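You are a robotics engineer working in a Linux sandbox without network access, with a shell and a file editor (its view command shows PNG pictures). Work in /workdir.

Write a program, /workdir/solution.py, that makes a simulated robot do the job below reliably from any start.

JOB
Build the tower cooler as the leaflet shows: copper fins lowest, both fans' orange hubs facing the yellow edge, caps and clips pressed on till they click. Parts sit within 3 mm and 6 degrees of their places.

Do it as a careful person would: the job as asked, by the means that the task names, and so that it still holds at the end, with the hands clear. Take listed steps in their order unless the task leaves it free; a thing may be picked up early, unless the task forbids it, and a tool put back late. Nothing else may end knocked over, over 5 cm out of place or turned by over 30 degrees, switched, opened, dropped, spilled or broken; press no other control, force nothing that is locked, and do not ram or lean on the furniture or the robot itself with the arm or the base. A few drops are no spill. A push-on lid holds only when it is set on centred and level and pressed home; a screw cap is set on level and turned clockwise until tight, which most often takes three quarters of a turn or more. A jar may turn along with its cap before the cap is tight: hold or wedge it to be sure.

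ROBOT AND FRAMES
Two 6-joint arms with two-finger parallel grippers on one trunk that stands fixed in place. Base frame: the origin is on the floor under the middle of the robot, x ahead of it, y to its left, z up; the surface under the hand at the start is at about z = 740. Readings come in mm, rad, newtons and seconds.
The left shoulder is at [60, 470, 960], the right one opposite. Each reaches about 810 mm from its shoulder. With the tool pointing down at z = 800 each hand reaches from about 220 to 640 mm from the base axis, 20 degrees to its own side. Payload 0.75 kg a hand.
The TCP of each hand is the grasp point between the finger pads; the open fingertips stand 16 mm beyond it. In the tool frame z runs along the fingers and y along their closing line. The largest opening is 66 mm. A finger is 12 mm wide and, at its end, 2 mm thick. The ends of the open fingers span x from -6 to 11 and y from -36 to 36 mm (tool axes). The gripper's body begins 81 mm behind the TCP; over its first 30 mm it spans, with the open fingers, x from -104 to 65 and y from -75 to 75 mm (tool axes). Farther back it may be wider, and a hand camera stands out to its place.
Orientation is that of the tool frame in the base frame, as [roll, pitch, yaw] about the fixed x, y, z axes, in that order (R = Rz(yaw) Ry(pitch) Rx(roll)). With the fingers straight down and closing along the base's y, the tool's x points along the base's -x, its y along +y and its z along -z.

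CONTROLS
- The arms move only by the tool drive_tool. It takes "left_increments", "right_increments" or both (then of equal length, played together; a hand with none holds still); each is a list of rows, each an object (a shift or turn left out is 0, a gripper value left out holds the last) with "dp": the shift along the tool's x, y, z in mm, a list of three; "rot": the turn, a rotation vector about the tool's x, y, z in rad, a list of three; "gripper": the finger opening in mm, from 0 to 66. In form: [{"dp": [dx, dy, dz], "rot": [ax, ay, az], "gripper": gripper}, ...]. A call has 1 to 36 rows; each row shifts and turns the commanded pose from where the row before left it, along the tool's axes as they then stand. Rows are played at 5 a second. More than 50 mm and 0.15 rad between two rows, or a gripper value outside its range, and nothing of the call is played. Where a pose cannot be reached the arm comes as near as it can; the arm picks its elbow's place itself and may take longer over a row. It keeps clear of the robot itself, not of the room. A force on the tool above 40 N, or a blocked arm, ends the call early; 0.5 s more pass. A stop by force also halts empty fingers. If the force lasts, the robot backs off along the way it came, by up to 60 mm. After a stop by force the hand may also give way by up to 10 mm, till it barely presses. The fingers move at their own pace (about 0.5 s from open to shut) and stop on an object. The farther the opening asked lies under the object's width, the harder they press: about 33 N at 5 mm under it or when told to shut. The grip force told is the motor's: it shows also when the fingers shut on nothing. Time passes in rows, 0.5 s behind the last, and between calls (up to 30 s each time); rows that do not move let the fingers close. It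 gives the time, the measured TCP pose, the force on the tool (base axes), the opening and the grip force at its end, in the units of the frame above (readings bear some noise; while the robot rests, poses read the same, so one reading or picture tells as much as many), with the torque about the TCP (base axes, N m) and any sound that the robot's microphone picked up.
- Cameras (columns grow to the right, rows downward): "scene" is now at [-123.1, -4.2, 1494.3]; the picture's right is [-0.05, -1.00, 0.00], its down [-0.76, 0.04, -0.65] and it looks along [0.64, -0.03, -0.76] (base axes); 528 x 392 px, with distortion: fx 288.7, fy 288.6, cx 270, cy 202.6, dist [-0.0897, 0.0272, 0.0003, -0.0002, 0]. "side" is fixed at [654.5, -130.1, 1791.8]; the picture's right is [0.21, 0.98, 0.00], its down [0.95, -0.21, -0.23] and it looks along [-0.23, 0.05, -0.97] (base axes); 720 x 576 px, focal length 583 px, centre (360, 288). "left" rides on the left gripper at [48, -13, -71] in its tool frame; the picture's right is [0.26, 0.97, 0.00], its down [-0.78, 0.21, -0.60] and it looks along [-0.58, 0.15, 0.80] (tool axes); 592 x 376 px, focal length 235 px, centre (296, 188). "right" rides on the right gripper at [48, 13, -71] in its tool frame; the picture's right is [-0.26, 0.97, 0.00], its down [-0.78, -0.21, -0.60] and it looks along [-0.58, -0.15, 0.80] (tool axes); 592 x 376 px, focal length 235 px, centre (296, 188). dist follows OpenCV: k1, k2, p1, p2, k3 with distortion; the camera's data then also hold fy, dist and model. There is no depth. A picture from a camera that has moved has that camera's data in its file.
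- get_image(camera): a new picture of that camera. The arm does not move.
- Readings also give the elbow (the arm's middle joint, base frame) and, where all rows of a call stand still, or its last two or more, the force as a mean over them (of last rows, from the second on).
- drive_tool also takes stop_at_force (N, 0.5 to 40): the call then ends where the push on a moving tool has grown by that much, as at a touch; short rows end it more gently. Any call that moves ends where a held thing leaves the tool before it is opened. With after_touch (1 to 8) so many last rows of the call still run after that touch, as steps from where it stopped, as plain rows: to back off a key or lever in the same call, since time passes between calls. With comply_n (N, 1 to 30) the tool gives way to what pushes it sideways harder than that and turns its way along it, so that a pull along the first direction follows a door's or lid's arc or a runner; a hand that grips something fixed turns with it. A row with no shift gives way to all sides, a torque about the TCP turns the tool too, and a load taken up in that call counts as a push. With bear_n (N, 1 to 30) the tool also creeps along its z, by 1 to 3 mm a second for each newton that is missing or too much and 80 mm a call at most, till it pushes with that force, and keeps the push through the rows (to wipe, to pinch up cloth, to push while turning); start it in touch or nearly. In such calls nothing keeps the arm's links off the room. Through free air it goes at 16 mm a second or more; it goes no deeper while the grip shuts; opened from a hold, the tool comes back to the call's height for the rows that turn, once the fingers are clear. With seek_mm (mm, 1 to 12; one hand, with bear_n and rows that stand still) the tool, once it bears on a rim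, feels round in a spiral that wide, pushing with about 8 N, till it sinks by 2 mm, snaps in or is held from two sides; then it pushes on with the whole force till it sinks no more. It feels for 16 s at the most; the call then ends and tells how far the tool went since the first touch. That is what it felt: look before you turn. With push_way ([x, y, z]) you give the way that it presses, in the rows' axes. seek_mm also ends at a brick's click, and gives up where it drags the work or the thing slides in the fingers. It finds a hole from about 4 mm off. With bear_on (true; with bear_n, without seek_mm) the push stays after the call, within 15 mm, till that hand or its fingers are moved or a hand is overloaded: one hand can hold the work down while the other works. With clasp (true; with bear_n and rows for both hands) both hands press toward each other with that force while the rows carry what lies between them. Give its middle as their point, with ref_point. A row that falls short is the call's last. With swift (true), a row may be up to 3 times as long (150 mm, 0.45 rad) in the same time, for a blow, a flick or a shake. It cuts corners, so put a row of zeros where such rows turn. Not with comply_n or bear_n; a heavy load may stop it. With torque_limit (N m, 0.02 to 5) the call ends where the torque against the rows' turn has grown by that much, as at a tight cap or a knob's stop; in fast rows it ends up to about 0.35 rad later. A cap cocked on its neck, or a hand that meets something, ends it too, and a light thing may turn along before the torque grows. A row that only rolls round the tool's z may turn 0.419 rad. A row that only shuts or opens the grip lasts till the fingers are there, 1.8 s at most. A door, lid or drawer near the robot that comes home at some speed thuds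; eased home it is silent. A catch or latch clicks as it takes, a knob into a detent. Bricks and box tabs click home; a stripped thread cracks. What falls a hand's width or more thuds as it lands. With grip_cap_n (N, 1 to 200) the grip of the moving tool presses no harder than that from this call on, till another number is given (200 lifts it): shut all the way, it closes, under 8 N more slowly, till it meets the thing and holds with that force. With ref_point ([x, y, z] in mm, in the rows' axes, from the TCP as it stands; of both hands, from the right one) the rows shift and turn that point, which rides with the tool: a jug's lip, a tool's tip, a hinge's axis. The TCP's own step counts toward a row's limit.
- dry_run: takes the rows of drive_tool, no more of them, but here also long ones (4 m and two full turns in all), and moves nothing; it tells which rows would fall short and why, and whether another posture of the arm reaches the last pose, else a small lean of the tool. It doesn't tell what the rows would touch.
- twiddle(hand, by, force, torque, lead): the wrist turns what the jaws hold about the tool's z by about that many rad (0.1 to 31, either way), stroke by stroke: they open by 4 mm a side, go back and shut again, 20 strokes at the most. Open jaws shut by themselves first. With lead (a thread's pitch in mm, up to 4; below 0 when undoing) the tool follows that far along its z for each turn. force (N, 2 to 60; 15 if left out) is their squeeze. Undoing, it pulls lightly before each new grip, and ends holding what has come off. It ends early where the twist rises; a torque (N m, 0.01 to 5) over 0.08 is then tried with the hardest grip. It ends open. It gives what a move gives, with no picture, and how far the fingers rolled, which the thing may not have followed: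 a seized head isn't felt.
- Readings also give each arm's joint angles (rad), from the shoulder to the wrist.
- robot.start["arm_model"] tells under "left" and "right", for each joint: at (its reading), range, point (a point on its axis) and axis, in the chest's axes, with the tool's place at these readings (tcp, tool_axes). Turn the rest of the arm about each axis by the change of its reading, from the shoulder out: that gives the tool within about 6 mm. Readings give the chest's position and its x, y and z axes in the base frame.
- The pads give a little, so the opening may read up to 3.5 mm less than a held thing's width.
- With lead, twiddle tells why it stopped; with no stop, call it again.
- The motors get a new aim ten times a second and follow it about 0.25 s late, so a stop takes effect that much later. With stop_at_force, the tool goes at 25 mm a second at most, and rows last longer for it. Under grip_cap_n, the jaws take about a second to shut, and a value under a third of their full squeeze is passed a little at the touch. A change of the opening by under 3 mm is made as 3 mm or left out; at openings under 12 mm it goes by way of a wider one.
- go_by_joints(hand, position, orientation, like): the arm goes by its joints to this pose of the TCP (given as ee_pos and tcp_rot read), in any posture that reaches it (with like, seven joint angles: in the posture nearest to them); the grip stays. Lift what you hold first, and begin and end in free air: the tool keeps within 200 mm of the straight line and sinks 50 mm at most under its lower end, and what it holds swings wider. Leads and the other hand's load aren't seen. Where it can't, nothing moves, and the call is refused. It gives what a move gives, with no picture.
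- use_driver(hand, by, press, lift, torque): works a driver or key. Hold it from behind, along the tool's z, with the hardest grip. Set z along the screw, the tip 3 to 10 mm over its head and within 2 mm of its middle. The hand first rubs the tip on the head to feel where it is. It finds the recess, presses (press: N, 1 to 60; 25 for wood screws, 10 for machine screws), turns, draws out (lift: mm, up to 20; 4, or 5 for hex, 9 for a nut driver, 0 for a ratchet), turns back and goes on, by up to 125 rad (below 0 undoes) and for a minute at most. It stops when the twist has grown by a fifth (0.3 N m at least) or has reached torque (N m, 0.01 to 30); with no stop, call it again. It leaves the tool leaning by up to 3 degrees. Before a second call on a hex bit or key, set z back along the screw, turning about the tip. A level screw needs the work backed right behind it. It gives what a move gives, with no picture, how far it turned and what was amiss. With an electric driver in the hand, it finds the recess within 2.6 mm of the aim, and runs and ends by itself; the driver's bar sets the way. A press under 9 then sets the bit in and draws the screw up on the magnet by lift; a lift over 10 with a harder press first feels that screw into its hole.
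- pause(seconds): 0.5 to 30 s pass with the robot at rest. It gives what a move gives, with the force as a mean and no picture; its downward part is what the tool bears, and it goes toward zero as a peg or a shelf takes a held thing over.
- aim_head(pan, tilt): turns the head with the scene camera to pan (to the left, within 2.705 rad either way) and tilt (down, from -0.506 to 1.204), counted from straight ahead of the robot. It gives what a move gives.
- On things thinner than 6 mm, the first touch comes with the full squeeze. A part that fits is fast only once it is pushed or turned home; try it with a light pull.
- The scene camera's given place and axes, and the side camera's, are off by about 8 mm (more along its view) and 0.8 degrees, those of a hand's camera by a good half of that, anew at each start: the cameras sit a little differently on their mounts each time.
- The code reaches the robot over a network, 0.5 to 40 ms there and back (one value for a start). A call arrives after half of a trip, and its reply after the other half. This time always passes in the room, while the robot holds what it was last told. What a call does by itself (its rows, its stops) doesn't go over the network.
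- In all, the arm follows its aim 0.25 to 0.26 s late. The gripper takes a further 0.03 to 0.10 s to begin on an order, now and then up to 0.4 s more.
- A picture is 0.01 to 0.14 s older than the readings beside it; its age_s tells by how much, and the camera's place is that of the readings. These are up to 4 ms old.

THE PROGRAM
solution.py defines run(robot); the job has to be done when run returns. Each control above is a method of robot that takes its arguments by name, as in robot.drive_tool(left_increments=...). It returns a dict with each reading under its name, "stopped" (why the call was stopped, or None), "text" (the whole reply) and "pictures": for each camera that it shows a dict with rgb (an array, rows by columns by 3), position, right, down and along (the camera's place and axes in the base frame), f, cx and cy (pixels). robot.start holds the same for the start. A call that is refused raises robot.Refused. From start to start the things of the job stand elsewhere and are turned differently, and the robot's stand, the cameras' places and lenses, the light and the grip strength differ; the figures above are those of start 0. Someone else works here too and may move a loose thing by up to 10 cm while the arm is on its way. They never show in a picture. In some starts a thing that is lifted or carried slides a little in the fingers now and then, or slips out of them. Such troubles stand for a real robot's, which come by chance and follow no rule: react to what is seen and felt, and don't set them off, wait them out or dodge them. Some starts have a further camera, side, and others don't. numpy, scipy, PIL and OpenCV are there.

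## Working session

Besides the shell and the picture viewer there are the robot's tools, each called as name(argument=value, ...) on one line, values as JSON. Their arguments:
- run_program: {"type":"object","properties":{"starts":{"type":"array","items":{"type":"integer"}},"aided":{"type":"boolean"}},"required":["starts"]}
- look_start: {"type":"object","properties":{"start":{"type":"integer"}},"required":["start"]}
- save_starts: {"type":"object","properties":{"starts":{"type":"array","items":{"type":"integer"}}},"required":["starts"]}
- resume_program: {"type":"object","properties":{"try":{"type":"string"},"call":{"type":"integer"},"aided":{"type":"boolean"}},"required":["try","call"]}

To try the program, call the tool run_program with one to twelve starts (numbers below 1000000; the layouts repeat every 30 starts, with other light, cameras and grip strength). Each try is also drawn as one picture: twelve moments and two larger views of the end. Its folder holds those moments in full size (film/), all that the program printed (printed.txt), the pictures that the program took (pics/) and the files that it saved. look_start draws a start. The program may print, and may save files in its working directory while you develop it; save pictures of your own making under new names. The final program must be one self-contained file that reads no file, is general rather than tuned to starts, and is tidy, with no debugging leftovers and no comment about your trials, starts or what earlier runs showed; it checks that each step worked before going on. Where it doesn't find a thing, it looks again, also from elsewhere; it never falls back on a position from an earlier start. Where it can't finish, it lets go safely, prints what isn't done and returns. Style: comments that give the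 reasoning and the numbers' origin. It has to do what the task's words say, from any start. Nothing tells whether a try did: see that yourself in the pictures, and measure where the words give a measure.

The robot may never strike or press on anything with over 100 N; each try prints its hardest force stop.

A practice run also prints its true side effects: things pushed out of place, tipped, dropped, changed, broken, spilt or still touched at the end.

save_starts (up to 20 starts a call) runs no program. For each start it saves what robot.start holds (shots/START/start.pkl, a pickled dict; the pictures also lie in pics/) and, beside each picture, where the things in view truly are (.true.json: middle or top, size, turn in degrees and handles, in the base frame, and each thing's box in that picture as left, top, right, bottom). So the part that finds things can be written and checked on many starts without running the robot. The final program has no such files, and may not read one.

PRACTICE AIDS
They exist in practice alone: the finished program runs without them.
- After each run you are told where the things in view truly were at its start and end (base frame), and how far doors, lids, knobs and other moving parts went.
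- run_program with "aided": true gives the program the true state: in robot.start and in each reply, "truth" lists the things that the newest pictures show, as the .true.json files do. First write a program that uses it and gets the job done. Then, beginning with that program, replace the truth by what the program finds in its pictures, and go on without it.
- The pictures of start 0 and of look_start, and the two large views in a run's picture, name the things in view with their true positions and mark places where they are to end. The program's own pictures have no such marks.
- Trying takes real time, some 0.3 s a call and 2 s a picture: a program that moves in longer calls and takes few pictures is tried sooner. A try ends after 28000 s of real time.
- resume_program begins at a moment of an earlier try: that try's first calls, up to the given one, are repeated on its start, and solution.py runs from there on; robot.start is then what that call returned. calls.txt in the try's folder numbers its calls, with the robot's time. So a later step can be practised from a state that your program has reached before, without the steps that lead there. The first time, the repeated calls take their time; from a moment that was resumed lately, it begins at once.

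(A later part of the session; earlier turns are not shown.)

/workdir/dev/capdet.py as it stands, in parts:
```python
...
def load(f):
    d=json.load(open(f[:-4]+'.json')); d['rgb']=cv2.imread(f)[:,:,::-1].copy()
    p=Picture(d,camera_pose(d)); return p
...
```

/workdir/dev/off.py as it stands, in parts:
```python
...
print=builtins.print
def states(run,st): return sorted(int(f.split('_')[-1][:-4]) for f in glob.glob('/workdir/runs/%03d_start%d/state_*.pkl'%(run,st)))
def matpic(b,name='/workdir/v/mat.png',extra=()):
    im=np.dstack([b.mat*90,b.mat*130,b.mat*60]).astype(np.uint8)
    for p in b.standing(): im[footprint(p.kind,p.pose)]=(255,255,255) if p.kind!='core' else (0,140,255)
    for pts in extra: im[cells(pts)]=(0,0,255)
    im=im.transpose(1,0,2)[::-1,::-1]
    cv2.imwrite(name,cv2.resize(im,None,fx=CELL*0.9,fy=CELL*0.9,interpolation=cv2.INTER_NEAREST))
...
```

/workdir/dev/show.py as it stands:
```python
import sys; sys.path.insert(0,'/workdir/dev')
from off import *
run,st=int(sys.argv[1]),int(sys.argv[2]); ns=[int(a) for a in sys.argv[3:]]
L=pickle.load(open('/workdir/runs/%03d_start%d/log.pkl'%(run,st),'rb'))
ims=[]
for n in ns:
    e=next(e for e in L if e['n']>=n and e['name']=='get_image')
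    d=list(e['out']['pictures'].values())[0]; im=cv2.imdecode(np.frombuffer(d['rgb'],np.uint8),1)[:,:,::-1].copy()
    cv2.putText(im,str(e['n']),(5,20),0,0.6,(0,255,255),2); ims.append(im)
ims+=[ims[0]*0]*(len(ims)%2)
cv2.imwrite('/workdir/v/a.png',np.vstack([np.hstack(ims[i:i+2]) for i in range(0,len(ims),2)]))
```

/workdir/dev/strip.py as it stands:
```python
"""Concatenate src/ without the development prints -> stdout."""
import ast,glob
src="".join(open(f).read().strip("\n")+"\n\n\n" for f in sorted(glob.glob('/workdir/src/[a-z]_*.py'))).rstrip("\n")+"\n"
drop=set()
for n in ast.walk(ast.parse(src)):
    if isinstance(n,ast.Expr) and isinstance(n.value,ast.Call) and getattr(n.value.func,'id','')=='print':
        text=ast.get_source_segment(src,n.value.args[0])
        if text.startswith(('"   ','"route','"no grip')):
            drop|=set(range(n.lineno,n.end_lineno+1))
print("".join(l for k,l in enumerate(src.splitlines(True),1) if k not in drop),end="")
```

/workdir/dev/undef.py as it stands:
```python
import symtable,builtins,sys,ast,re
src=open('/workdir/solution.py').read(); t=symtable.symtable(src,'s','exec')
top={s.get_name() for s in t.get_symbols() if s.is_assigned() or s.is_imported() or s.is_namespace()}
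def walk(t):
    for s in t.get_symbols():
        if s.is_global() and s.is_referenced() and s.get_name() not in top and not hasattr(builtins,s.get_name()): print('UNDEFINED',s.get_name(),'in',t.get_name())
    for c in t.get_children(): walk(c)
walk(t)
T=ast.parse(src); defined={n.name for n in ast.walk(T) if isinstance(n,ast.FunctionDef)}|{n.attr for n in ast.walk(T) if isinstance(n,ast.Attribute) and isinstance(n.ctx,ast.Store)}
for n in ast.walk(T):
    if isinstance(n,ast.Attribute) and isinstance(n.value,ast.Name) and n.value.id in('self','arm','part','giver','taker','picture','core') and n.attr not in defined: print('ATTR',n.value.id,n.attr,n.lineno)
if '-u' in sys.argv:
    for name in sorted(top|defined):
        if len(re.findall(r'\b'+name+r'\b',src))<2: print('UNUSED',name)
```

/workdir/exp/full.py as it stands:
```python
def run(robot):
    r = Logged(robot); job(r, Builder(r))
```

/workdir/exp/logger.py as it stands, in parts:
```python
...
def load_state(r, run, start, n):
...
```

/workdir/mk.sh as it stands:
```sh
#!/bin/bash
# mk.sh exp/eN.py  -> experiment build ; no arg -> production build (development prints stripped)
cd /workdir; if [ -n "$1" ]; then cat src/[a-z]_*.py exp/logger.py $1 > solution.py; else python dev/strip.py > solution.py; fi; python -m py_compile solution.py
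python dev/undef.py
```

```bash
cd /workdir && cut -c1-170 runs/067_start97/debug.txt | head -40
```

```text
 696   STEP 12 fan
 698    measure fan 0.76 359 [-1.51 -0.42 -1.1   0.02  0.52 -0.1 ] [1.   0.81]
 700    measure fan 0.79 330 [ 0.88 -0.05  0.49 -0.37 -0.37 -0.04] [1.   0.78]
 704    pick fan right pitch -10 skew 12 miss [0.32 0.95 1.  ] width 26.8 25 22.4
 707 Once more, as the fan had to be turned.
 710    measure fan 0.97 128 [-0.05 -1.43  0.44  0.35 -0.22  2.11] [1.   0.78]
 712    measure fan 0.97 128 [ 0.02 -0.73 -0.43  0.01 -0.04 -0.  ] [1.   0.78]
 716    pick fan right pitch -10 skew 12 miss [ 1.32 -0.73 -0.53] width 26.5 25 22.4
 719 Once more, as the fan had to be turned.
 722    measure fan 0.76 330 [-0.62 -0.22  0.35  0.03  0.04  4.08] [0.95 0.78]
 724    measure fan 0.79 330 [ 0.16 -0.22 -0.02 -0.09 -0.13 -0.11] [0.95 0.78]
 728    pick fan right pitch -10 skew 0 miss [-0.29  0.6   0.51] width 24.3 25 21.2
 730    load fan 0.86 210 [ 0.66  0.61  0.6   0.35 -0.27  0.26]
 732    load fan 0.82 210 [-0.49 -0.02 -0.01 -0.    0.59  0.11]
 732    measure core 0.81 253 [ 0.38 -0.84  0.72  0.19  0.13  0.06] [0.   0.29 0.75]
 739    hover h 2 miss [-0.19  0.64  2.94]
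 740    sinks to 55.7: 56.6 [11.29  1.36 -0.08  0.27 -0.03] False
 747    hover h 2 miss [ 1.05 -2.12 -0.55]
 750    hop 9.9 [ -2.   -34.99] [0.2, 0.1, 0.7]
 752    hop 7.1 [ -1.08 -35.11] [0.7, 0.3, 0.7]
 753    stir 7.1 -> 1.9 [1.65 0.23] [3.3, 6.5, -1.1] False
 754    load fan 0.72 211 [ 0.36 -1.3   0.19 -0.99 -0.37 -0.01]
 758    measure core 0.78 521 [-0.09  0.74 -0.11 -0.32 -0.21 -0.2 ] [0.   1.   0.33]
 758    over_seat fan 0.7 276 0 [ 0.58 -0.6  -1.17  0.09  0.08  0.24]
 758    near [ 0.58 -0.6  -1.17  0.09  0.08  0.24]
 758   STEP 13 fan
 760    measure fan 0.83 338 [-1.04  0.34 -0.01  0.1  -0.01 -0.02] [1.   0.57]
 762    measure fan 0.8 266 [ 0.25 -0.24  0.42 -0.03 -0.12 -0.05] [0.91 0.61]
 766    pick fan right pitch 35 skew 0 miss [ 0.24  0.19 -0.33] width 24.2 25 21.3
 768    load fan 0.83 220 [ 0.26  0.57  0.97  0.25 -0.08  0.1 ]
 770    load fan 0.82 220 [-0.04 -0.03 -0.07 -0.03  0.05  0.05]
 772    put miss [ 0.81 -1.14  0.08]
 776    measure fan 0.8 258 [ 0.34 -0.27 -0.07  0.11 -0.18  0.3 ] [0.91 0.58]
 778    measure fan 0.79 359 [ 0.31 -0.56  0.05  0.05  0.1  -0.08] [0.82 0.72]
 780    measure fan 0.75 358 [-0.15  0.24 -0.11 -0.06 -0.18  0.13] [0.91 0.65]
 784    pick fan right pitch 8 skew 0 miss [ 1.45 -0.02  1.46] width 24.3 25 22.0
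 785 Once more, as the right arm stopped in row 7 (right hand): the held thing left the tool.
 794    examine fan [ 596.93 -451.84  779.41] 0 [[(0.83, True), (0.83, False), (0.77, False)], [(0.78, False), (0.79, False)], [(0.72, True), (0.65, False)]] 0.0
 798    examine fan [ 597.05 -452.03  779.66] 0 [[(0.83, True), (0.83, False), (0.77, False)], [(0.78, False), (0.79, False)], [(0.72, True), (0.65, False)], [(0.69, True
 800    measure fan 0.79 359 [-0.9   0.22 -0.51  0.33 -0.04 -0.25] [0.82 0.75]
```

```bash
cd /workdir && ./mk.sh exp/full.py
```

```text
(no output)
```

run_program(starts=[103,104,105,106,107,108,109,110,111,112,113,114], aided=true)

```text
start 103: the program ran to its end; ended at 1103 s after 734 calls; force stops 0; side effects: none; picture: runs/068_start103/film.png
truly, at the start (base frame, mm): cooler core middle [434.0, 51.0, 796.0], turned -81.0 degrees; fan cradle middle [575.0, 3.0, 751.0], turned 1.0 degrees; copper fin pack middle [382.0, 219.0, 759.0], turned -91.0 degrees; copper fin pack middle [458.0, 326.0, 759.0], turned -91.0 degrees; aluminium fin pack middle [308.0, 328.0, 759.0], turned -91.0 degrees; aluminium fin pack middle [457.0, 218.0, 759.0], turned -91.0 degrees; aluminium fin pack middle [307.0, 220.0, 759.0], turned -91.0 degrees; aluminium fin pack middle [383.0, 327.0, 759.0], turned -91.0 degrees; top cover middle [278.0, 108.0, 744.0], turned -169.0 degrees; cooler fan middle [461.0, -95.0, 780.0], turned 57.0 degrees; cooler fan middle [584.0, -325.0, 780.0], turned 76.0 degrees; pipe cap middle [254.0, -264.0, 746.0], turned -22.0 degrees; pipe cap middle [286.0, -262.0, 746.0], turned -131.0 degrees; pipe cap middle [326.0, 51.0, 746.0], turned -102.0 degrees; pipe cap middle [352.0, -295.0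, 754.0], turned -93.0 degrees; fan clip middle [335.0, -104.0, 746.0], turned 154.0 degrees
truly, at the end (base frame, mm): cooler core middle [326.0, 11.0, 796.0], turned -84.0 degrees; fan cradle middle [326.0, 11.0, 779.0], turned 96.0 degrees; copper fin pack middle [326.0, 11.0, 788.0], turned -84.0 degrees; copper fin pack middle [326.0, 11.0, 797.0], turned -84.0 degrees; aluminium fin pack middle [326.0, 11.0, 814.0], turned -84.0 degrees; aluminium fin pack middle [326.0, 11.0, 805.0], turned -84.0 degrees; aluminium fin pack middle [326.0, 11.0, 830.0], turned -84.0 degrees; aluminium fin pack middle [326.0, 11.0, 822.0], turned -84.0 degrees; top cover middle [326.0, 11.0, 839.0], turned 96.0 degrees; cooler fan middle [362.0, 15.0, 817.0], turned -84.0 degrees; cooler fan middle [291.0, 7.0, 817.0], turned -84.0 degrees; pipe cap middle [316.0, -7.0, 850.0], turned -3.0 degrees; pipe cap middle [337.0, 29.0, 850.0], turned -97.0 degrees; pipe cap middle [340.0, -5.0, 850.0], turned -131.0 degrees; pipe cap middle [313.0, 27.0, 850.0], turned -62.0 degrees; fan clip middle [323.0, 45.0, 856.0], turned 96.0 degrees
59 Once more, as the right arm cannot reach a pose.
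608 Once more, as the fan had to be turned.
734 built 16 cpu 120

start 104: the program ran to its end; ended at 1203 s after 830 calls; force stops 0; side effects: none; picture: runs/068_start104/film.png
truly, at the start (base frame, mm): cooler core middle [479.0, -60.0, 796.0], turned -89.0 degrees; fan cradle middle [370.0, -245.0, 751.0], turned 29.0 degrees; copper fin pack middle [402.0, 97.0, 759.0], turned -101.0 degrees; copper fin pack middle [497.0, 188.0, 759.0], turned -101.0 degrees; aluminium fin pack middle [350.0, 218.0, 759.0], turned -101.0 degrees; aluminium fin pack middle [476.0, 82.0, 759.0], turned -101.0 degrees; aluminium fin pack middle [328.0, 112.0, 759.0], turned -101.0 degrees; aluminium fin pack middle [423.0, 203.0, 759.0], turned -101.0 degrees; top cover middle [313.0, -35.0, 744.0], turned 124.0 degrees; cooler fan middle [587.0, -104.0, 780.0], turned -104.0 degrees; cooler fan middle [522.0, -263.0, 780.0], turned -16.0 degrees; pipe cap middle [672.0, -419.0, 746.0], turned 54.0 degrees; pipe cap middle [545.0, -213.0, 746.0], turned -113.0 degrees; pipe cap middle [651.0, -472.0, 746.0], turned -84.0 degrees; pipe cap middle [587.0, -366.0, 746.0], turned 35.0 degrees; fan clip middle [365.0, -394.0, 752.0], turned 169.0 degrees
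truly, at the end (base frame, mm): cooler core middle [362.0, -32.0, 796.0], turned -89.0 degrees; fan cradle middle [362.0, -31.0, 779.0], turned 92.0 degrees; copper fin pack middle [362.0, -31.0, 788.0], turned -89.0 degrees; copper fin pack middle [362.0, -31.0, 797.0], turned -89.0 degrees; aluminium fin pack middle [362.0, -31.0, 830.0], turned -89.0 degrees; aluminium fin pack middle [362.0, -31.0, 814.0], turned -89.0 degrees; aluminium fin pack middle [362.0, -31.0, 805.0], turned -89.0 degrees; aluminium fin pack middle [362.0, -31.0, 822.0], turned -89.0 degrees; top cover middle [362.0, -31.0, 839.0], turned 91.0 degrees; cooler fan middle [397.0, -31.0, 817.0], turned -88.0 degrees; cooler fan middle [327.0, -33.0, 817.0], turned -88.0 degrees; pipe cap middle [374.0, -48.0, 850.0], turned 116.0 degrees; pipe cap middle [350.0, -49.0, 850.0], turned -109.0 degrees; pipe cap middle [374.0, -14.0, 850.0], turned -18.0 degrees; pipe cap middle [350.0, -15.0, 850.0], turned 82.0 degrees; fan clip middle [363.0, -66.0, 856.0], turned -89.0 degrees
145 Once more, as the core is not where it was.
474 Once more, as the aluminium does not go onto the rods.
830 built 16 cpu 134

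start 105: the program ran to its end; ended at 1027 s after 694 calls; force stops 0; side effects: none; picture: runs/068_start105/film.png
truly, at the start (base frame, mm): cooler core middle [422.0, 77.0, 796.0], turned 71.0 degrees; fan cradle middle [308.0, -63.0, 751.0], turned -89.0 degrees; copper fin pack middle [482.0, 262.0, 759.0], turned -73.0 degrees; copper fin pack middle [522.0, 387.0, 759.0], turned -73.0 degrees; aluminium fin pack middle [379.0, 342.0, 759.0], turned -73.0 degrees; aluminium fin pack middle [554.0, 284.0, 759.0], turned -73.0 degrees; aluminium fin pack middle [411.0, 239.0, 759.0], turned -73.0 degrees; aluminium fin pack middle [450.0, 365.0, 759.0], turned -73.0 degrees; top cover middle [508.0, -119.0, 744.0], turned -117.0 degrees; cooler fan middle [558.0, 34.0, 780.0], turned 64.0 degrees; cooler fan middle [517.0, -265.0, 780.0], turned -150.0 degrees; pipe cap middle [323.0, -134.0, 746.0], turned 82.0 degrees; pipe cap middle [385.0, -342.0, 746.0], turned 142.0 degrees; pipe cap middle [258.0, -168.0, 746.0], turned -22.0 degrees; pipe cap middle [398.0, -88.0, 746.0], turned 91.0 degrees; fan clip middle [676.0, -191.0, 746.0], turned -157.0 degrees
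truly, at the end (base frame, mm): cooler core middle [338.0, 7.0, 796.0], turned 67.0 degrees; fan cradle middle [338.0, 7.0, 779.0], turned -113.0 degrees; copper fin pack middle [338.0, 7.0, 788.0], turned -113.0 degrees; copper fin pack middle [338.0, 7.0, 797.0], turned -113.0 degrees; aluminium fin pack middle [338.0, 7.0, 814.0], turned -113.0 degrees; aluminium fin pack middle [338.0, 7.0, 822.0], turned -113.0 degrees; aluminium fin pack middle [338.0, 7.0, 805.0], turned -113.0 degrees; aluminium fin pack middle [338.0, 7.0, 830.0], turned -113.0 degrees; top cover middle [338.0, 7.0, 839.0], turned -113.0 degrees; cooler fan middle [370.0, -7.0, 817.0], turned 67.0 degrees; cooler fan middle [305.0, 20.0, 817.0], turned 67.0 degrees; pipe cap middle [333.0, 27.0, 850.0], turned 103.0 degrees; pipe cap middle [355.0, 18.0, 850.0], turned -167.0 degrees; pipe cap middle [342.0, -13.0, 850.0], turned -13.0 degrees; pipe cap middle [320.0, -4.0, 850.0], turned 111.0 degrees; fan clip middle [351.0, 38.0, 856.0], turned -113.0 degrees
694 built 16 cpu 118

start 106: the program ran to its end; ended at 1037 s after 708 calls; force stops 0; side effects: none; picture: runs/068_start106/film.png
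truly, at the start (base frame, mm): cooler core middle [365.0, -26.0, 796.0], turned 139.0 degrees; fan cradle middle [328.0, -188.0, 751.0], turned 11.0 degrees; copper fin pack middle [464.0, 169.0, 759.0], turned -81.0 degrees; copper fin pack middle [520.0, 287.0, 759.0], turned -81.0 degrees; aluminium fin pack middle [372.0, 263.0, 759.0], turned -81.0 degrees; aluminium fin pack middle [538.0, 181.0, 759.0], turned -81.0 degrees; aluminium fin pack middle [390.0, 156.0, 759.0], turned -81.0 degrees; aluminium fin pack middle [446.0, 275.0, 759.0], turned -81.0 degrees; top cover middle [454.0, -160.0, 744.0], turned -178.0 degrees; cooler fan middle [552.0, -276.0, 780.0], turned -43.0 degrees; cooler fan middle [536.0, 56.0, 780.0], turned -23.0 degrees; pipe cap middle [608.0, -162.0, 746.0], turned -162.0 degrees; pipe cap middle [535.0, -387.0, 746.0], turned 173.0 degrees; pipe cap middle [559.0, -192.0, 746.0], turned -54.0 degrees; pipe cap middle [319.0, -342.0, 754.0], turned 65.0 degrees; fan clip middle [395.0, -340.0, 754.0], turned -79.0 degrees
truly, at the end (base frame, mm): cooler core middle [311.0, -5.0, 796.0], turned 134.0 degrees; fan cradle middle [312.0, -5.0, 779.0], turned 134.0 degrees; copper fin pack middle [312.0, -5.0, 788.0], turned -46.0 degrees; copper fin pack middle [312.0, -5.0, 797.0], turned -46.0 degrees; aluminium fin pack middle [312.0, -5.0, 814.0], turned -46.0 degrees; aluminium fin pack middle [312.0, -5.0, 822.0], turned -46.0 degrees; aluminium fin pack middle [312.0, -5.0, 805.0], turned -46.0 degrees; aluminium fin pack middle [312.0, -5.0, 830.0], turned -46.0 degrees; top cover middle [312.0, -5.0, 839.0], turned -46.0 degrees; cooler fan middle [337.0, 20.0, 817.0], turned 134.0 degrees; cooler fan middle [286.0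, -30.0, 817.0], turned 133.0 degrees; pipe cap middle [291.0, -1.0, 850.0], turned -133.0 degrees; pipe cap middle [308.0, 16.0, 850.0], turned -142.0 degrees; pipe cap middle [315.0, -25.0, 850.0], turned -23.0 degrees; pipe cap middle [332.0, -9.0, 850.0], turned 97.0 degrees; fan clip middle [335.0, -29.0, 856.0], turned -46.0 degrees
708 built 16 cpu 108

start 107: the program ran to its end; ended at 1406 s after 940 calls; force stops 0; side effects: none; picture: runs/068_start107/film.png
truly, at the start (base frame, mm): cooler core middle [500.0, 65.0, 796.0], turned -90.0 degrees; fan cradle middle [448.0, -84.0, 751.0], turned -92.0 degrees; copper fin pack middle [543.0, 245.0, 759.0], turned -97.0 degrees; copper fin pack middle [630.0, 343.0, 759.0], turned -97.0 degrees; aluminium fin pack middle [481.0, 361.0, 759.0], turned -97.0 degrees; aluminium fin pack middle [617.0, 236.0, 759.0], turned -97.0 degrees; aluminium fin pack middle [468.0, 254.0, 759.0], turned -97.0 degrees; aluminium fin pack middle [556.0, 352.0, 759.0], turned -97.0 degrees; top cover middle [614.0, 71.0, 744.0], turned 171.0 degrees; cooler fan middle [447.0, -345.0, 780.0], turned -31.0 degrees; cooler fan middle [370.0, 30.0, 780.0], turned -103.0 degrees; pipe cap middle [555.0, -298.0, 746.0], turned 167.0 degrees; pipe cap middle [599.0, -116.0, 746.0], turned -50.0 degrees; pipe cap middle [399.0, 127.0, 746.0], turned 179.0 degrees; pipe cap middle [617.0, -295.0, 746.0], turned -27.0 degrees; fan clip middle [338.0, -283.0, 749.0], turned 153.0 degrees
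truly, at the end (base frame, mm): cooler core middle [353.0, -9.0, 796.0], turned -105.0 degrees; fan cradle middle [353.0, -10.0, 779.0], turned -105.0 degrees; copper fin pack middle [353.0, -10.0, 788.0], turned -105.0 degrees; copper fin pack middle [353.0, -10.0, 797.0], turned -105.0 degrees; aluminium fin pack middle [353.0, -10.0, 814.0], turned -105.0 degrees; aluminium fin pack middle [353.0, -9.0, 830.0], turned -105.0 degrees; aluminium fin pack middle [353.0, -10.0, 805.0], turned -105.0 degrees; aluminium fin pack middle [353.0, -10.0, 822.0], turned -105.0 degrees; top cover middle [353.0, -10.0, 839.0], turned 75.0 degrees; cooler fan middle [387.0, -19.0, 817.0], turned -105.0 degrees; cooler fan middle [319.0, -1.0, 817.0], turned -105.0 degrees; pipe cap middle [337.0, -23.0, 850.0], turned -143.0 degrees; pipe cap middle [360.0, -29.0, 850.0], turned -31.0 degrees; pipe cap middle [346.0, 10.0, 850.0], turned 168.0 degrees; pipe cap middle [369.0, 4.0, 850.0], turned 11.0 degrees; fan clip middle [362.0, 23.0, 856.0], turned 73.0 degrees
74 Once more, as the right arm stopped in row 12 (right hand): the held thing left the tool.
111 Once more, as the right arm stopped in row 6 (right hand): the held thing left the tool.
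247 Once more, as the core is not where it was.
378 Once more, as the left arm stopped in row 7 (left hand): the held thing left the tool.
940 built 16 cpu 170

start 108: the program ran to its end; ended at 1009 s after 671 calls; force stops 0; side effects: none; picture: runs/068_start108/film.png
truly, at the start (base frame, mm): cooler core middle [380.0, 10.0, 796.0], turned 2.0 degrees; fan cradle middle [357.0, -134.0, 751.0], turned 97.0 degrees; copper fin pack middle [502.0, 204.0, 759.0], turned -104.0 degrees; copper fin pack middle [601.0, 291.0, 759.0], turned -104.0 degrees; aluminium fin pack middle [455.0, 327.0, 759.0], turned -104.0 degrees; aluminium fin pack middle [575.0, 186.0, 759.0], turned -104.0 degrees; aluminium fin pack middle [429.0, 222.0, 759.0], turned -104.0 degrees; aluminium fin pack middle [528.0, 309.0, 759.0], turned -104.0 degrees; top cover middle [678.0, -308.0, 744.0], turned 131.0 degrees; cooler fan middle [642.0, -133.0, 780.0], turned -156.0 degrees; cooler fan middle [568.0, -10.0, 780.0], turned -160.0 degrees; pipe cap middle [667.0, -275.0, 754.0], turned 30.0 degrees; pipe cap middle [576.0, -134.0, 746.0], turned -103.0 degrees; pipe cap middle [482.0, -120.0, 746.0], turned -153.0 degrees; pipe cap middle [618.0, 38.0, 746.0], turned -175.0 degrees; fan clip middle [464.0, -379.0, 750.0], turned -59.0 degrees
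truly, at the end (base frame, mm): cooler core middle [341.0, -4.0, 796.0], turned 2.0 degrees; fan cradle middle [341.0, -3.0, 779.0], turned 2.0 degrees; copper fin pack middle [341.0, -3.0, 788.0], turned 2.0 degrees; copper fin pack middle [341.0, -3.0, 797.0], turned 2.0 degrees; aluminium fin pack middle [341.0, -3.0, 814.0], turned 2.0 degrees; aluminium fin pack middle [341.0, -3.0, 830.0], turned 2.0 degrees; aluminium fin pack middle [340.0, -3.0, 805.0], turned 2.0 degrees; aluminium fin pack middle [341.0, -3.0, 822.0], turned 2.0 degrees; top cover middle [341.0, -3.0, 839.0], turned -178.0 degrees; cooler fan middle [340.0, 32.0, 817.0], turned 2.0 degrees; cooler fan middle [342.0, -38.0, 817.0], turned 2.0 degrees; pipe cap middle [324.0, -16.0, 850.0], turned 86.0 degrees; pipe cap middle [323.0, 8.0, 850.0], turned -67.0 degrees; pipe cap middle [358.0, -15.0, 850.0], turned -148.0 degrees; pipe cap middle [357.0, 9.0, 850.0], turned -99.0 degrees; fan clip middle [307.0, -5.0, 856.0], turned 2.0 degrees
279 Once more, as the cover is not where it was.
384 Once more, as the cap seems to lie where it cannot be taken.
671 built 16 cpu 109

start 109: the program ran to its end; ended at 950 s after 642 calls; force stops 0; side effects: none; picture: runs/068_start109/film.png
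truly, at the start (base frame, mm): cooler core middle [355.0, -71.0, 796.0], turned 32.0 degrees; fan cradle middle [325.0, -247.0, 751.0], turned -89.0 degrees; copper fin pack middle [464.0, 109.0, 759.0], turned -76.0 degrees; copper fin pack middle [510.0, 232.0, 759.0], turned -76.0 degrees; aluminium fin pack middle [365.0, 195.0, 759.0], turned -76.0 degrees; aluminium fin pack middle [537.0, 127.0, 759.0], turned -76.0 degrees; aluminium fin pack middle [392.0, 90.0, 759.0], turned -76.0 degrees; aluminium fin pack middle [438.0, 214.0, 759.0], turned -76.0 degrees; top cover middle [640.0, -406.0, 744.0], turned 21.0 degrees; cooler fan middle [499.0, -229.0, 780.0], turned -130.0 degrees; cooler fan middle [503.0, -107.0, 780.0], turned -153.0 degrees; pipe cap middle [422.0, -444.0, 754.0], turned 42.0 degrees; pipe cap middle [405.0, -209.0, 746.0], turned -111.0 degrees; pipe cap middle [491.0, -433.0, 746.0], turned -60.0 degrees; pipe cap middle [572.0, -66.0, 746.0], turned 26.0 degrees; fan clip middle [488.0, -509.0, 746.0], turned -81.0 degrees
truly, at the end (base frame, mm): cooler core middle [336.0, -30.0, 796.0], turned 60.0 degrees; fan cradle middle [336.0, -30.0, 779.0], turned -120.0 degrees; copper fin pack middle [336.0, -31.0, 788.0], turned -120.0 degrees; copper fin pack middle [336.0, -31.0, 797.0], turned -120.0 degrees; aluminium fin pack middle [336.0, -31.0, 814.0], turned -120.0 degrees; aluminium fin pack middle [336.0, -30.0, 830.0], turned -120.0 degrees; aluminium fin pack middle [336.0, -30.0, 805.0], turned -120.0 degrees; aluminium fin pack middle [336.0, -31.0, 822.0], turned -120.0 degrees; top cover middle [336.0, -30.0, 839.0], turned 60.0 degrees; cooler fan middle [366.0, -48.0, 817.0], turned 60.0 degrees; cooler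 fan middle [305.0, -13.0, 817.0], turned 60.0 degrees; pipe cap middle [338.0, -51.0, 850.0], turned 114.0 degrees; pipe cap middle [317.0, -39.0, 850.0], turned -95.0 degrees; pipe cap middle [355.0, -22.0, 850.0], turned 2.0 degrees; pipe cap middle [334.0, -10.0, 850.0], turned 42.0 degrees; fan clip middle [319.0, -60.0, 856.0], turned -119.0 degrees
642 built 16 cpu 92

start 110: the program ran to its end; ended at 1088 s after 715 calls; force stops 0; side effects: none; picture: runs/068_start110/film.png
truly, at the start (base frame, mm): cooler core middle [518.0, -21.0, 796.0], turned 170.0 degrees; fan cradle middle [532.0, -192.0, 751.0], turned 93.0 degrees; copper fin pack middle [420.0, 160.0, 759.0], turned -111.0 degrees; copper fin pack middle [529.0, 234.0, 759.0], turned -111.0 degrees; aluminium fin pack middle [389.0, 288.0, 759.0], turned -111.0 degrees; aluminium fin pack middle [490.0, 133.0, 759.0], turned -111.0 degrees; aluminium fin pack middle [350.0, 187.0, 759.0], turned -111.0 degrees; aluminium fin pack middle [459.0, 261.0, 759.0], turned -111.0 degrees; top cover middle [361.0, -113.0, 744.0], turned 162.0 degrees; cooler fan middle [585.0, -313.0, 780.0], turned -18.0 degrees; cooler fan middle [581.0, -442.0, 780.0], turned -12.0 degrees; pipe cap middle [465.0, -110.0, 746.0], turned -8.0 degrees; pipe cap middle [676.0, -269.0, 746.0], turned -106.0 degrees; pipe cap middle [344.0, -404.0, 746.0], turned 33.0 degrees; pipe cap middle [464.0, -430.0, 746.0], turned -139.0 degrees; fan clip middle [309.0, -328.0, 746.0], turned -155.0 degrees
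truly, at the end (base frame, mm): cooler core middle [344.0, -3.0, 796.0], turned 160.0 degrees; fan cradle middle [344.0, -2.0, 779.0], turned -20.0 degrees; copper fin pack middle [344.0, -2.0, 788.0], turned -20.0 degrees; copper fin pack middle [344.0, -2.0, 797.0], turned -20.0 degrees; aluminium fin pack middle [345.0, -2.0, 822.0], turned -20.0 degrees; aluminium fin pack middle [344.0, -2.0, 814.0], turned -20.0 degrees; aluminium fin pack middle [344.0, -2.0, 805.0], turned -20.0 degrees; aluminium fin pack middle [345.0, -2.0, 830.0], turned -20.0 degrees; top cover middle [345.0, -2.0, 839.0], turned 160.0 degrees; cooler fan middle [355.0, 31.0, 817.0], turned 160.0 degrees; cooler fan middle [332.0, -35.0, 817.0], turned 160.0 degrees; pipe cap middle [356.0, -20.0, 850.0], turned 14.0 degrees; pipe cap middle [324.0, -8.0, 850.0], turned -60.0 degrees; pipe cap middle [364.0, 3.0, 850.0], turned 87.0 degrees; pipe cap middle [332.0, 14.0, 850.0], turned -74.0 degrees; fan clip middle [312.0, 9.0, 856.0], turned -20.0 degrees
170 Once more, as the core is not where it was.
715 built 16 cpu 108

start 111: the program ran to its end; ended at 1562 s after 925 calls; force stops 0; side effects: none; picture: runs/068_start111/film.png
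truly, at the start (base frame, mm): cooler core middle [512.0, 26.0, 796.0], turned -74.0 degrees; fan cradle middle [462.0, -129.0, 751.0], turned 4.0 degrees; copper fin pack middle [508.0, 200.0, 759.0], turned -103.0 degrees; copper fin pack middle [605.0, 289.0, 759.0], turned -103.0 degrees; aluminium fin pack middle [459.0, 322.0, 759.0], turned -103.0 degrees; aluminium fin pack middle [582.0, 184.0, 759.0], turned -103.0 degrees; aluminium fin pack middle [435.0, 217.0, 759.0], turned -103.0 degrees; aluminium fin pack middle [532.0, 306.0, 759.0], turned -103.0 degrees; top cover middle [595.0, -173.0, 744.0], turned -8.0 degrees; cooler fan middle [603.0, -257.0, 780.0], turned 41.0 degrees; cooler fan middle [701.0, -301.0, 780.0], turned -156.0 degrees; pipe cap middle [409.0, -49.0, 746.0], turned -126.0 degrees; pipe cap middle [313.0, -107.0, 746.0], turned -12.0 degrees; pipe cap middle [631.0, -120.0, 746.0], turned 91.0 degrees; pipe cap middle [533.0, -276.0, 746.0], turned -143.0 degrees; fan clip middle [597.0, -387.0, 746.0], turned -165.0 degrees
truly, at the end (base frame, mm): cooler core middle [353.0, 1.0, 796.0], turned -45.0 degrees; fan cradle middle [352.0, 1.0, 779.0], turned 135.0 degrees; copper fin pack middle [353.0, 1.0, 788.0], turned -45.0 degrees; copper fin pack middle [353.0, 1.0, 797.0], turned -46.0 degrees; aluminium fin pack middle [353.0, 1.0, 814.0], turned -46.0 degrees; aluminium fin pack middle [353.0, 1.0, 830.0], turned -46.0 degrees; aluminium fin pack middle [353.0, 1.0, 805.0], turned -45.0 degrees; aluminium fin pack middle [353.0, 1.0, 822.0], turned -45.0 degrees; top cover middle [353.0, 2.0, 839.0], turned 135.0 degrees; cooler fan middle [327.0, -24.0, 817.0], turned -45.0 degrees; cooler fan middle [195.0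, -12.0, 86.0], turned 173.0 degrees; pipe cap middle [356.0, -19.0, 850.0], turned -170.0 degrees; pipe cap middle [349.0, 22.0, 850.0], turned 21.0 degrees; pipe cap middle [373.0, -2.0, 850.0], turned 109.0 degrees; pipe cap middle [332.0, 5.0, 850.0], turned -98.0 degrees; fan clip middle [597.0, -387.0, 746.0], turned -165.0 degrees
520 Once more, as the left arm stopped in row 8 (left hand): the held thing left the tool.
918 FAIL no fan can be found that lies fit for a grip
925 built 13 cpu 281

start 112: the program ran to its end; ended at 1183 s after 805 calls; force stops 0; side effects: none; picture: runs/068_start112/film.png
truly, at the start (base frame, mm): cooler core middle [537.0, 32.0, 796.0], turned -90.0 degrees; fan cradle middle [476.0, -117.0, 751.0], turned 151.0 degrees; copper fin pack middle [523.0, 202.0, 759.0], turned -95.0 degrees; copper fin pack middle [608.0, 302.0, 759.0], turned -95.0 degrees; aluminium fin pack middle [458.0, 316.0, 759.0], turned -95.0 degrees; aluminium fin pack middle [597.0, 195.0, 759.0], turned -95.0 degrees; aluminium fin pack middle [448.0, 209.0, 759.0], turned -95.0 degrees; aluminium fin pack middle [533.0, 309.0, 759.0], turned -95.0 degrees; top cover middle [602.0, -87.0, 744.0], turned -178.0 degrees; cooler fan middle [430.0, 82.0, 780.0], turned -63.0 degrees; cooler fan middle [634.0, -198.0, 780.0], turned 123.0 degrees; pipe cap middle [462.0, -252.0, 754.0], turned -61.0 degrees; pipe cap middle [446.0, -16.0, 746.0], turned -176.0 degrees; pipe cap middle [370.0, -110.0, 746.0], turned -36.0 degrees; pipe cap middle [593.0, -83.0, 754.0], turned -153.0 degrees; fan clip middle [687.0, -340.0, 746.0], turned -39.0 degrees
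truly, at the end (base frame, mm): cooler core middle [345.0, 6.0, 796.0], turned -108.0 degrees; fan cradle middle [345.0, 6.0, 779.0], turned -107.0 degrees; copper fin pack middle [345.0, 6.0, 788.0], turned -108.0 degrees; copper fin pack middle [345.0, 6.0, 797.0], turned -108.0 degrees; aluminium fin pack middle [345.0, 6.0, 814.0], turned -108.0 degrees; aluminium fin pack middle [345.0, 6.0, 830.0], turned -108.0 degrees; aluminium fin pack middle [345.0, 6.0, 805.0], turned -108.0 degrees; aluminium fin pack middle [345.0, 6.0, 822.0], turned -108.0 degrees; top cover middle [345.0, 6.0, 839.0], turned -108.0 degrees; cooler fan middle [311.0, 17.0, 817.0], turned -108.0 degrees; cooler fan middle [379.0, -4.0, 817.0], turned -108.0 degrees; pipe cap middle [329.0, -7.0, 850.0], turned -37.0 degrees; pipe cap middle [362.0, 18.0, 850.0], turned 135.0 degrees; pipe cap middle [351.0, -14.0, 850.0], turned -46.0 degrees; pipe cap middle [339.0, 26.0, 850.0], turned -131.0 degrees; fan clip middle [335.0, -27.0, 856.0], turned -108.0 degrees
805 built 16 cpu 120

start 113: the program ran to its end; ended at 1311 s after 839 calls; force stops 0; side effects: none; picture: runs/068_start113/film.png
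truly, at the start (base frame, mm): cooler core middle [560.0, -25.0, 796.0], turned -1.0 degrees; fan cradle middle [481.0, -173.0, 751.0], turned -17.0 degrees; copper fin pack middle [428.0, 157.0, 759.0], turned -91.0 degrees; copper fin pack middle [504.0, 265.0, 759.0], turned -91.0 degrees; aluminium fin pack middle [354.0, 266.0, 759.0], turned -91.0 degrees; aluminium fin pack middle [503.0, 157.0, 759.0], turned -91.0 degrees; aluminium fin pack middle [353.0, 158.0, 759.0], turned -91.0 degrees; aluminium fin pack middle [429.0, 265.0, 759.0], turned -91.0 degrees; top cover middle [274.0, -138.0, 744.0], turned 54.0 degrees; cooler fan middle [275.0, -287.0, 780.0], turned -116.0 degrees; cooler fan middle [638.0, -430.0, 780.0], turned 133.0 degrees; pipe cap middle [286.0, -421.0, 746.0], turned 154.0 degrees; pipe cap middle [561.0, -271.0, 746.0], turned -43.0 degrees; pipe cap middle [684.0, -337.0, 746.0], turned 0.0 degrees; pipe cap middle [517.0, -404.0, 746.0], turned 32.0 degrees; fan clip middle [393.0, -24.0, 746.0], turned 80.0 degrees
truly, at the end (base frame, mm): cooler core middle [345.0, -2.0, 796.0], turned 1.0 degrees; fan cradle middle [345.0, -3.0, 779.0], turned 1.0 degrees; copper fin pack middle [345.0, -3.0, 788.0], turned 1.0 degrees; copper fin pack middle [345.0, -3.0, 797.0], turned 1.0 degrees; aluminium fin pack middle [345.0, -3.0, 822.0], turned 1.0 degrees; aluminium fin pack middle [345.0, -3.0, 814.0], turned 1.0 degrees; aluminium fin pack middle [345.0, -3.0, 805.0], turned 1.0 degrees; aluminium fin pack middle [345.0, -3.0, 830.0], turned 1.0 degrees; top cover middle [345.0, -3.0, 839.0], turned 1.0 degrees; cooler fan middle [345.0, -38.0, 817.0], turned 1.0 degrees; cooler fan middle [345.0, 33.0, 817.0], turned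 1.0 degrees; pipe cap middle [328.0, -15.0, 850.0], turned -164.0 degrees; pipe cap middle [362.0, -14.0, 850.0], turned -1.0 degrees; pipe cap middle [362.0, 10.0, 850.0], turned 42.0 degrees; pipe cap middle [328.0, 9.0, 850.0], turned 75.0 degrees; fan clip middle [311.0, -3.0, 856.0], turned -179.0 degrees
839 built 16 cpu 147

start 114: the program ran to its end; ended at 1142 s after 765 calls; force stops 0; side effects: none; picture: runs/068_start114/film.png
truly, at the start (base frame, mm): cooler core middle [452.0, 4.0, 796.0], turned -93.0 degrees; fan cradle middle [412.0, -133.0, 751.0], turned -87.0 degrees; copper fin pack middle [388.0, 203.0, 759.0], turned -76.0 degrees; copper fin pack middle [434.0, 326.0, 759.0], turned -76.0 degrees; aluminium fin pack middle [289.0, 290.0, 759.0], turned -76.0 degrees; aluminium fin pack middle [460.0, 221.0, 759.0], turned -76.0 degrees; aluminium fin pack middle [315.0, 185.0, 759.0], turned -76.0 degrees; aluminium fin pack middle [361.0, 308.0, 759.0], turned -76.0 degrees; top cover middle [557.0, -33.0, 744.0], turned -93.0 degrees; cooler fan middle [305.0, 17.0, 780.0], turned -139.0 degrees; cooler fan middle [531.0, -146.0, 780.0], turned -23.0 degrees; pipe cap middle [368.0, -224.0, 754.0], turned -165.0 degrees; pipe cap middle [332.0, -58.0, 746.0], turned -164.0 degrees; pipe cap middle [602.0, -310.0, 746.0], turned -112.0 degrees; pipe cap middle [604.0, -95.0, 746.0], turned 13.0 degrees; fan clip middle [536.0, -254.0, 746.0], turned -159.0 degrees
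truly, at the end (base frame, mm): cooler core middle [340.0, 4.0, 796.0], turned -92.0 degrees; fan cradle middle [340.0, 3.0, 779.0], turned -93.0 degrees; copper fin pack middle [340.0, 3.0, 788.0], turned -92.0 degrees; copper fin pack middle [340.0, 3.0, 797.0], turned -93.0 degrees; aluminium fin pack middle [340.0, 3.0, 805.0], turned -93.0 degrees; aluminium fin pack middle [340.0, 3.0, 814.0], turned -93.0 degrees; aluminium fin pack middle [340.0, 3.0, 830.0], turned 87.0 degrees; aluminium fin pack middle [340.0, 3.0, 822.0], turned -93.0 degrees; top cover middle [340.0, 4.0, 839.0], turned -93.0 degrees; cooler fan middle [305.0, 5.0, 817.0], turned -92.0 degrees; cooler fan middle [375.0, 2.0, 817.0], turned -93.0 degrees; pipe cap middle [327.0, -13.0, 850.0], turned -153.0 degrees; pipe cap middle [353.0, 20.0, 850.0], turned 176.0 degrees; pipe cap middle [329.0, 21.0, 850.0], turned -69.0 degrees; pipe cap middle [351.0, -14.0, 850.0], turned 39.0 degrees; fan clip middle [341.0, 38.0, 856.0], turned -92.0 degrees
72 Once more, as the right arm stopped in row 7 (right hand): the held thing left the tool.
303 Once more, as the left arm stopped in row 13 (left hand): the held thing left the tool.
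765 built 16 cpu 120
```

```bash
cd /workdir; awk '$1>=500 && $1<=545' runs/068_start111/debug.txt | cut -c1-190 | head -30; cat > /tmp/t.py <<'E'
import sys; sys.path.insert(0,'/workdir/dev')
from off import *
L=pickle.load(open('/workdir/runs/068_start111/log.pkl','rb'))
for e in L[505:526]:
    o=e['out']
    t=[(x['centre'],x['tilt'],x['yaw']) for x in (o.get('truth') or []) if x['name']=='cooler fan']
    print(e['n'],e['name'],len(e['kw'].get('left_increments',())),o.get('left_ee_pos'),o.get('left_tcp_rot'),o.get('left_gripper_width'),t)
print(states(68,111))
b=load_state(None,68,111,[s for s in states(68,111) if s<520][-1]); matpic(b); print(b.brink)
E
python /tmp/t.py | cut -c1-220; python dev/show.py 68 111 513 519 522 524
```

```text
 500    load fan 0.92 107 [ 0.3  -1.65  0.63 -1.2  -0.21 -0.38]
 502    load fan 0.94 106 [-0.26  0.16  0.31  0.19  0.33  0.18]
 504    put miss [ 2.92 -0.45  1.45]
 508    measure fan 0.9 264 [ 1.49 -0.87  1.8   0.06 -0.13 -0.81] [0.91 0.6 ]
 511    measure fan 0.81 186 [-1.5  -0.17 -4.76  0.28  0.26  0.57] [0.91 0.67]
 513    measure fan 0.97 264 [ 0.52 -0.2   0.14  0.09 -0.02  0.01] [0.86 0.68]
 517    pick fan left pitch 15 skew 0 miss [-0.3   0.09  2.59] width 24.2 25 33.5
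 519    load fan 0.9 94 [-0.96  0.43 -0.41  0.29  0.7  -0.11]
 520    heard: thud, thud
 520 Once more, as the left arm stopped in row 8 (left hand): the held thing left the tool.
 527    examine fan [236.88 -57.38 766.21] 5 [[(0.84, False), (0.85, True)], []] 0.0
 531    examine fan [210.56 -63.93 781.91] 100 [[(0.72, False), (0.72, False), (0.79, True)], [], []] 0.0
 537    examine fan [237.58 -55.42 777.77] 4 [[(0.84, True), (0.84, False), (0.81, False)], [(0.7, False), (0.65, False)], []] 0.0
 541    examine fan [209.15 -62.87 774.02] 96 [[(0.67, False), (0.8, True), (0.68, False)], [], []] 0.0
 545    examine fan [ 162.97 -213.33  781.36] 23 [[(0.77, False), (0.75, False), (0.78, True)], [(0.77, False)]] 0.0
506 drive_tool 0 [257.6, 527.2, 957.5] [3.103, -0.009, 3.131] 51.7 [([327.0, -24.0, 817.0], 0, -45.0), ([305.0, -117.0, 780.0], 0, -60.0)]
507 drive_tool 0 [257.6, 527.2, 957.5] [3.103, -0.009, 3.131] 51.7 [([327.0, -24.0, 817.0], 0, -45.0), ([305.0, -117.0, 780.0], 0, -60.0)]
508 get_image 0 None None None [([327.0, -24.0, 817.0], 0, -45.0), ([305.0, -117.0, 780.0], 0, -60.0)]
509 drive_tool 0 [257.6, 527.2, 957.5] [3.103, -0.009, 3.131] 51.7 [([327.0, -24.0, 817.0], 0, -45.0), ([305.0, -117.0, 780.0], 0, -60.0)]
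510 drive_tool 22 [290.9, -81.8, 894.7] [3.093, 0.257, 2.067] 44.7 [([327.0, -24.0, 817.0], 0, -45.0), ([305.0, -117.0, 780.0], 0, -60.0)]
511 get_image 0 None None None [([327.0, -24.0, 817.0], 0, -45.0), ([305.0, -117.0, 780.0], 0, -60.0)]
512 drive_tool 6 [305.3, -114.4, 845.2] [3.086, 0.259, 2.077] 44.7 [([327.0, -24.0, 817.0], 0, -45.0), ([305.0, -117.0, 780.0], 0, -60.0)]
513 get_image 0 None None None [([327.0, -24.0, 817.0], 0, -45.0), ([305.0, -117.0, 780.0], 0, -60.0)]
514 drive_tool 1 [306.9, -112.3, 836.7] [3.073, 0.246, 2.072] 44.7 [([327.0, -24.0, 817.0], 0, -45.0), ([305.0, -117.0, 780.0], 0, -60.0)]
515 drive_tool 1 [306.9, -115.0, 830.3] [3.08, 0.255, 2.075] 44.7 [([327.0, -24.0, 817.0], 0, -45.0), ([305.0, -117.0, 780.0], 0, -60.0)]
516 drive_tool 1 [306.8, -115.2, 823.8] [3.081, 0.262, 2.072] 44.7 [([327.0, -24.0, 817.0], 0, -45.0), ([305.0, -117.0, 780.0], 0, -60.0)]
517 drive_tool 4 [305.8, -115.5, 823.9] [3.084, 0.262, 2.07] 24.2 [([327.0, -24.0, 817.0], 0, -45.0), ([304.0, -117.0, 780.0], 0, -60.0)]
518 drive_tool 7 [305.7, -115.7, 843.9] [3.082, 0.258, 2.068] 24.2 [([327.0, -24.0, 817.0], 0, -45.0), ([304.0, -117.0, 800.0], 0, -60.0)]
519 get_image 0 None None None [([327.0, -24.0, 817.0], 0, -45.0), ([304.0, -117.0, 800.0], 0, -60.0)]
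520 drive_tool 17 [331.3, -58.3, 974.3] [3.095, 0.264, 2.129] 0.0 [([327.0, -24.0, 817.0], 0, -45.0), ([195.0, -11.0, 86.0], 91, 71.0)]
521 drive_tool 4 [331.3, -58.3, 974.4] [3.095, 0.264, 2.129] 0.0 [([327.0, -24.0, 817.0], 0, -45.0), ([195.0, -12.0, 86.0], 90, -149.0)]
522 drive_tool 4 [331.3, -58.4, 974.5] [3.095, 0.264, 2.129] 0.0 [([327.0, -24.0, 817.0], 0, -45.0), ([195.0, -12.0, 86.0], 90, -20.0)]
523 drive_tool 21 [259.4, 525.2, 959.0] [3.094, -0.014, 3.126] 0.0 [([327.0, -24.0, 817.0], 0, -45.0), ([195.0, -12.0, 86.0], 90, -150.0)]
524 drive_tool 0 [258.9, 525.4, 958.2] [3.094, -0.015, 3.126] 0.0 [([327.0, -24.0, 817.0], 0, -45.0), ([195.0, -12.0, 86.0], 90, 33.0)]
525 get_image 0 None None None [([327.0, -24.0, 817.0], 0, -45.0), ([195.0, -12.0, 86.0], 90, 29.0)]
526 drive_tool 0 [258.4, 525.4, 957.9] [3.094, -0.015, 3.126] 0.0 [([327.0, -24.0, 817.0], 0, -45.0), ([195.0, -12.0, 86.0], 90, -153.0)]
[55, 195, 220, 244, 268, 291, 312, 335, 361, 385, 408, 431, 453, 490, 918]
376.0
```

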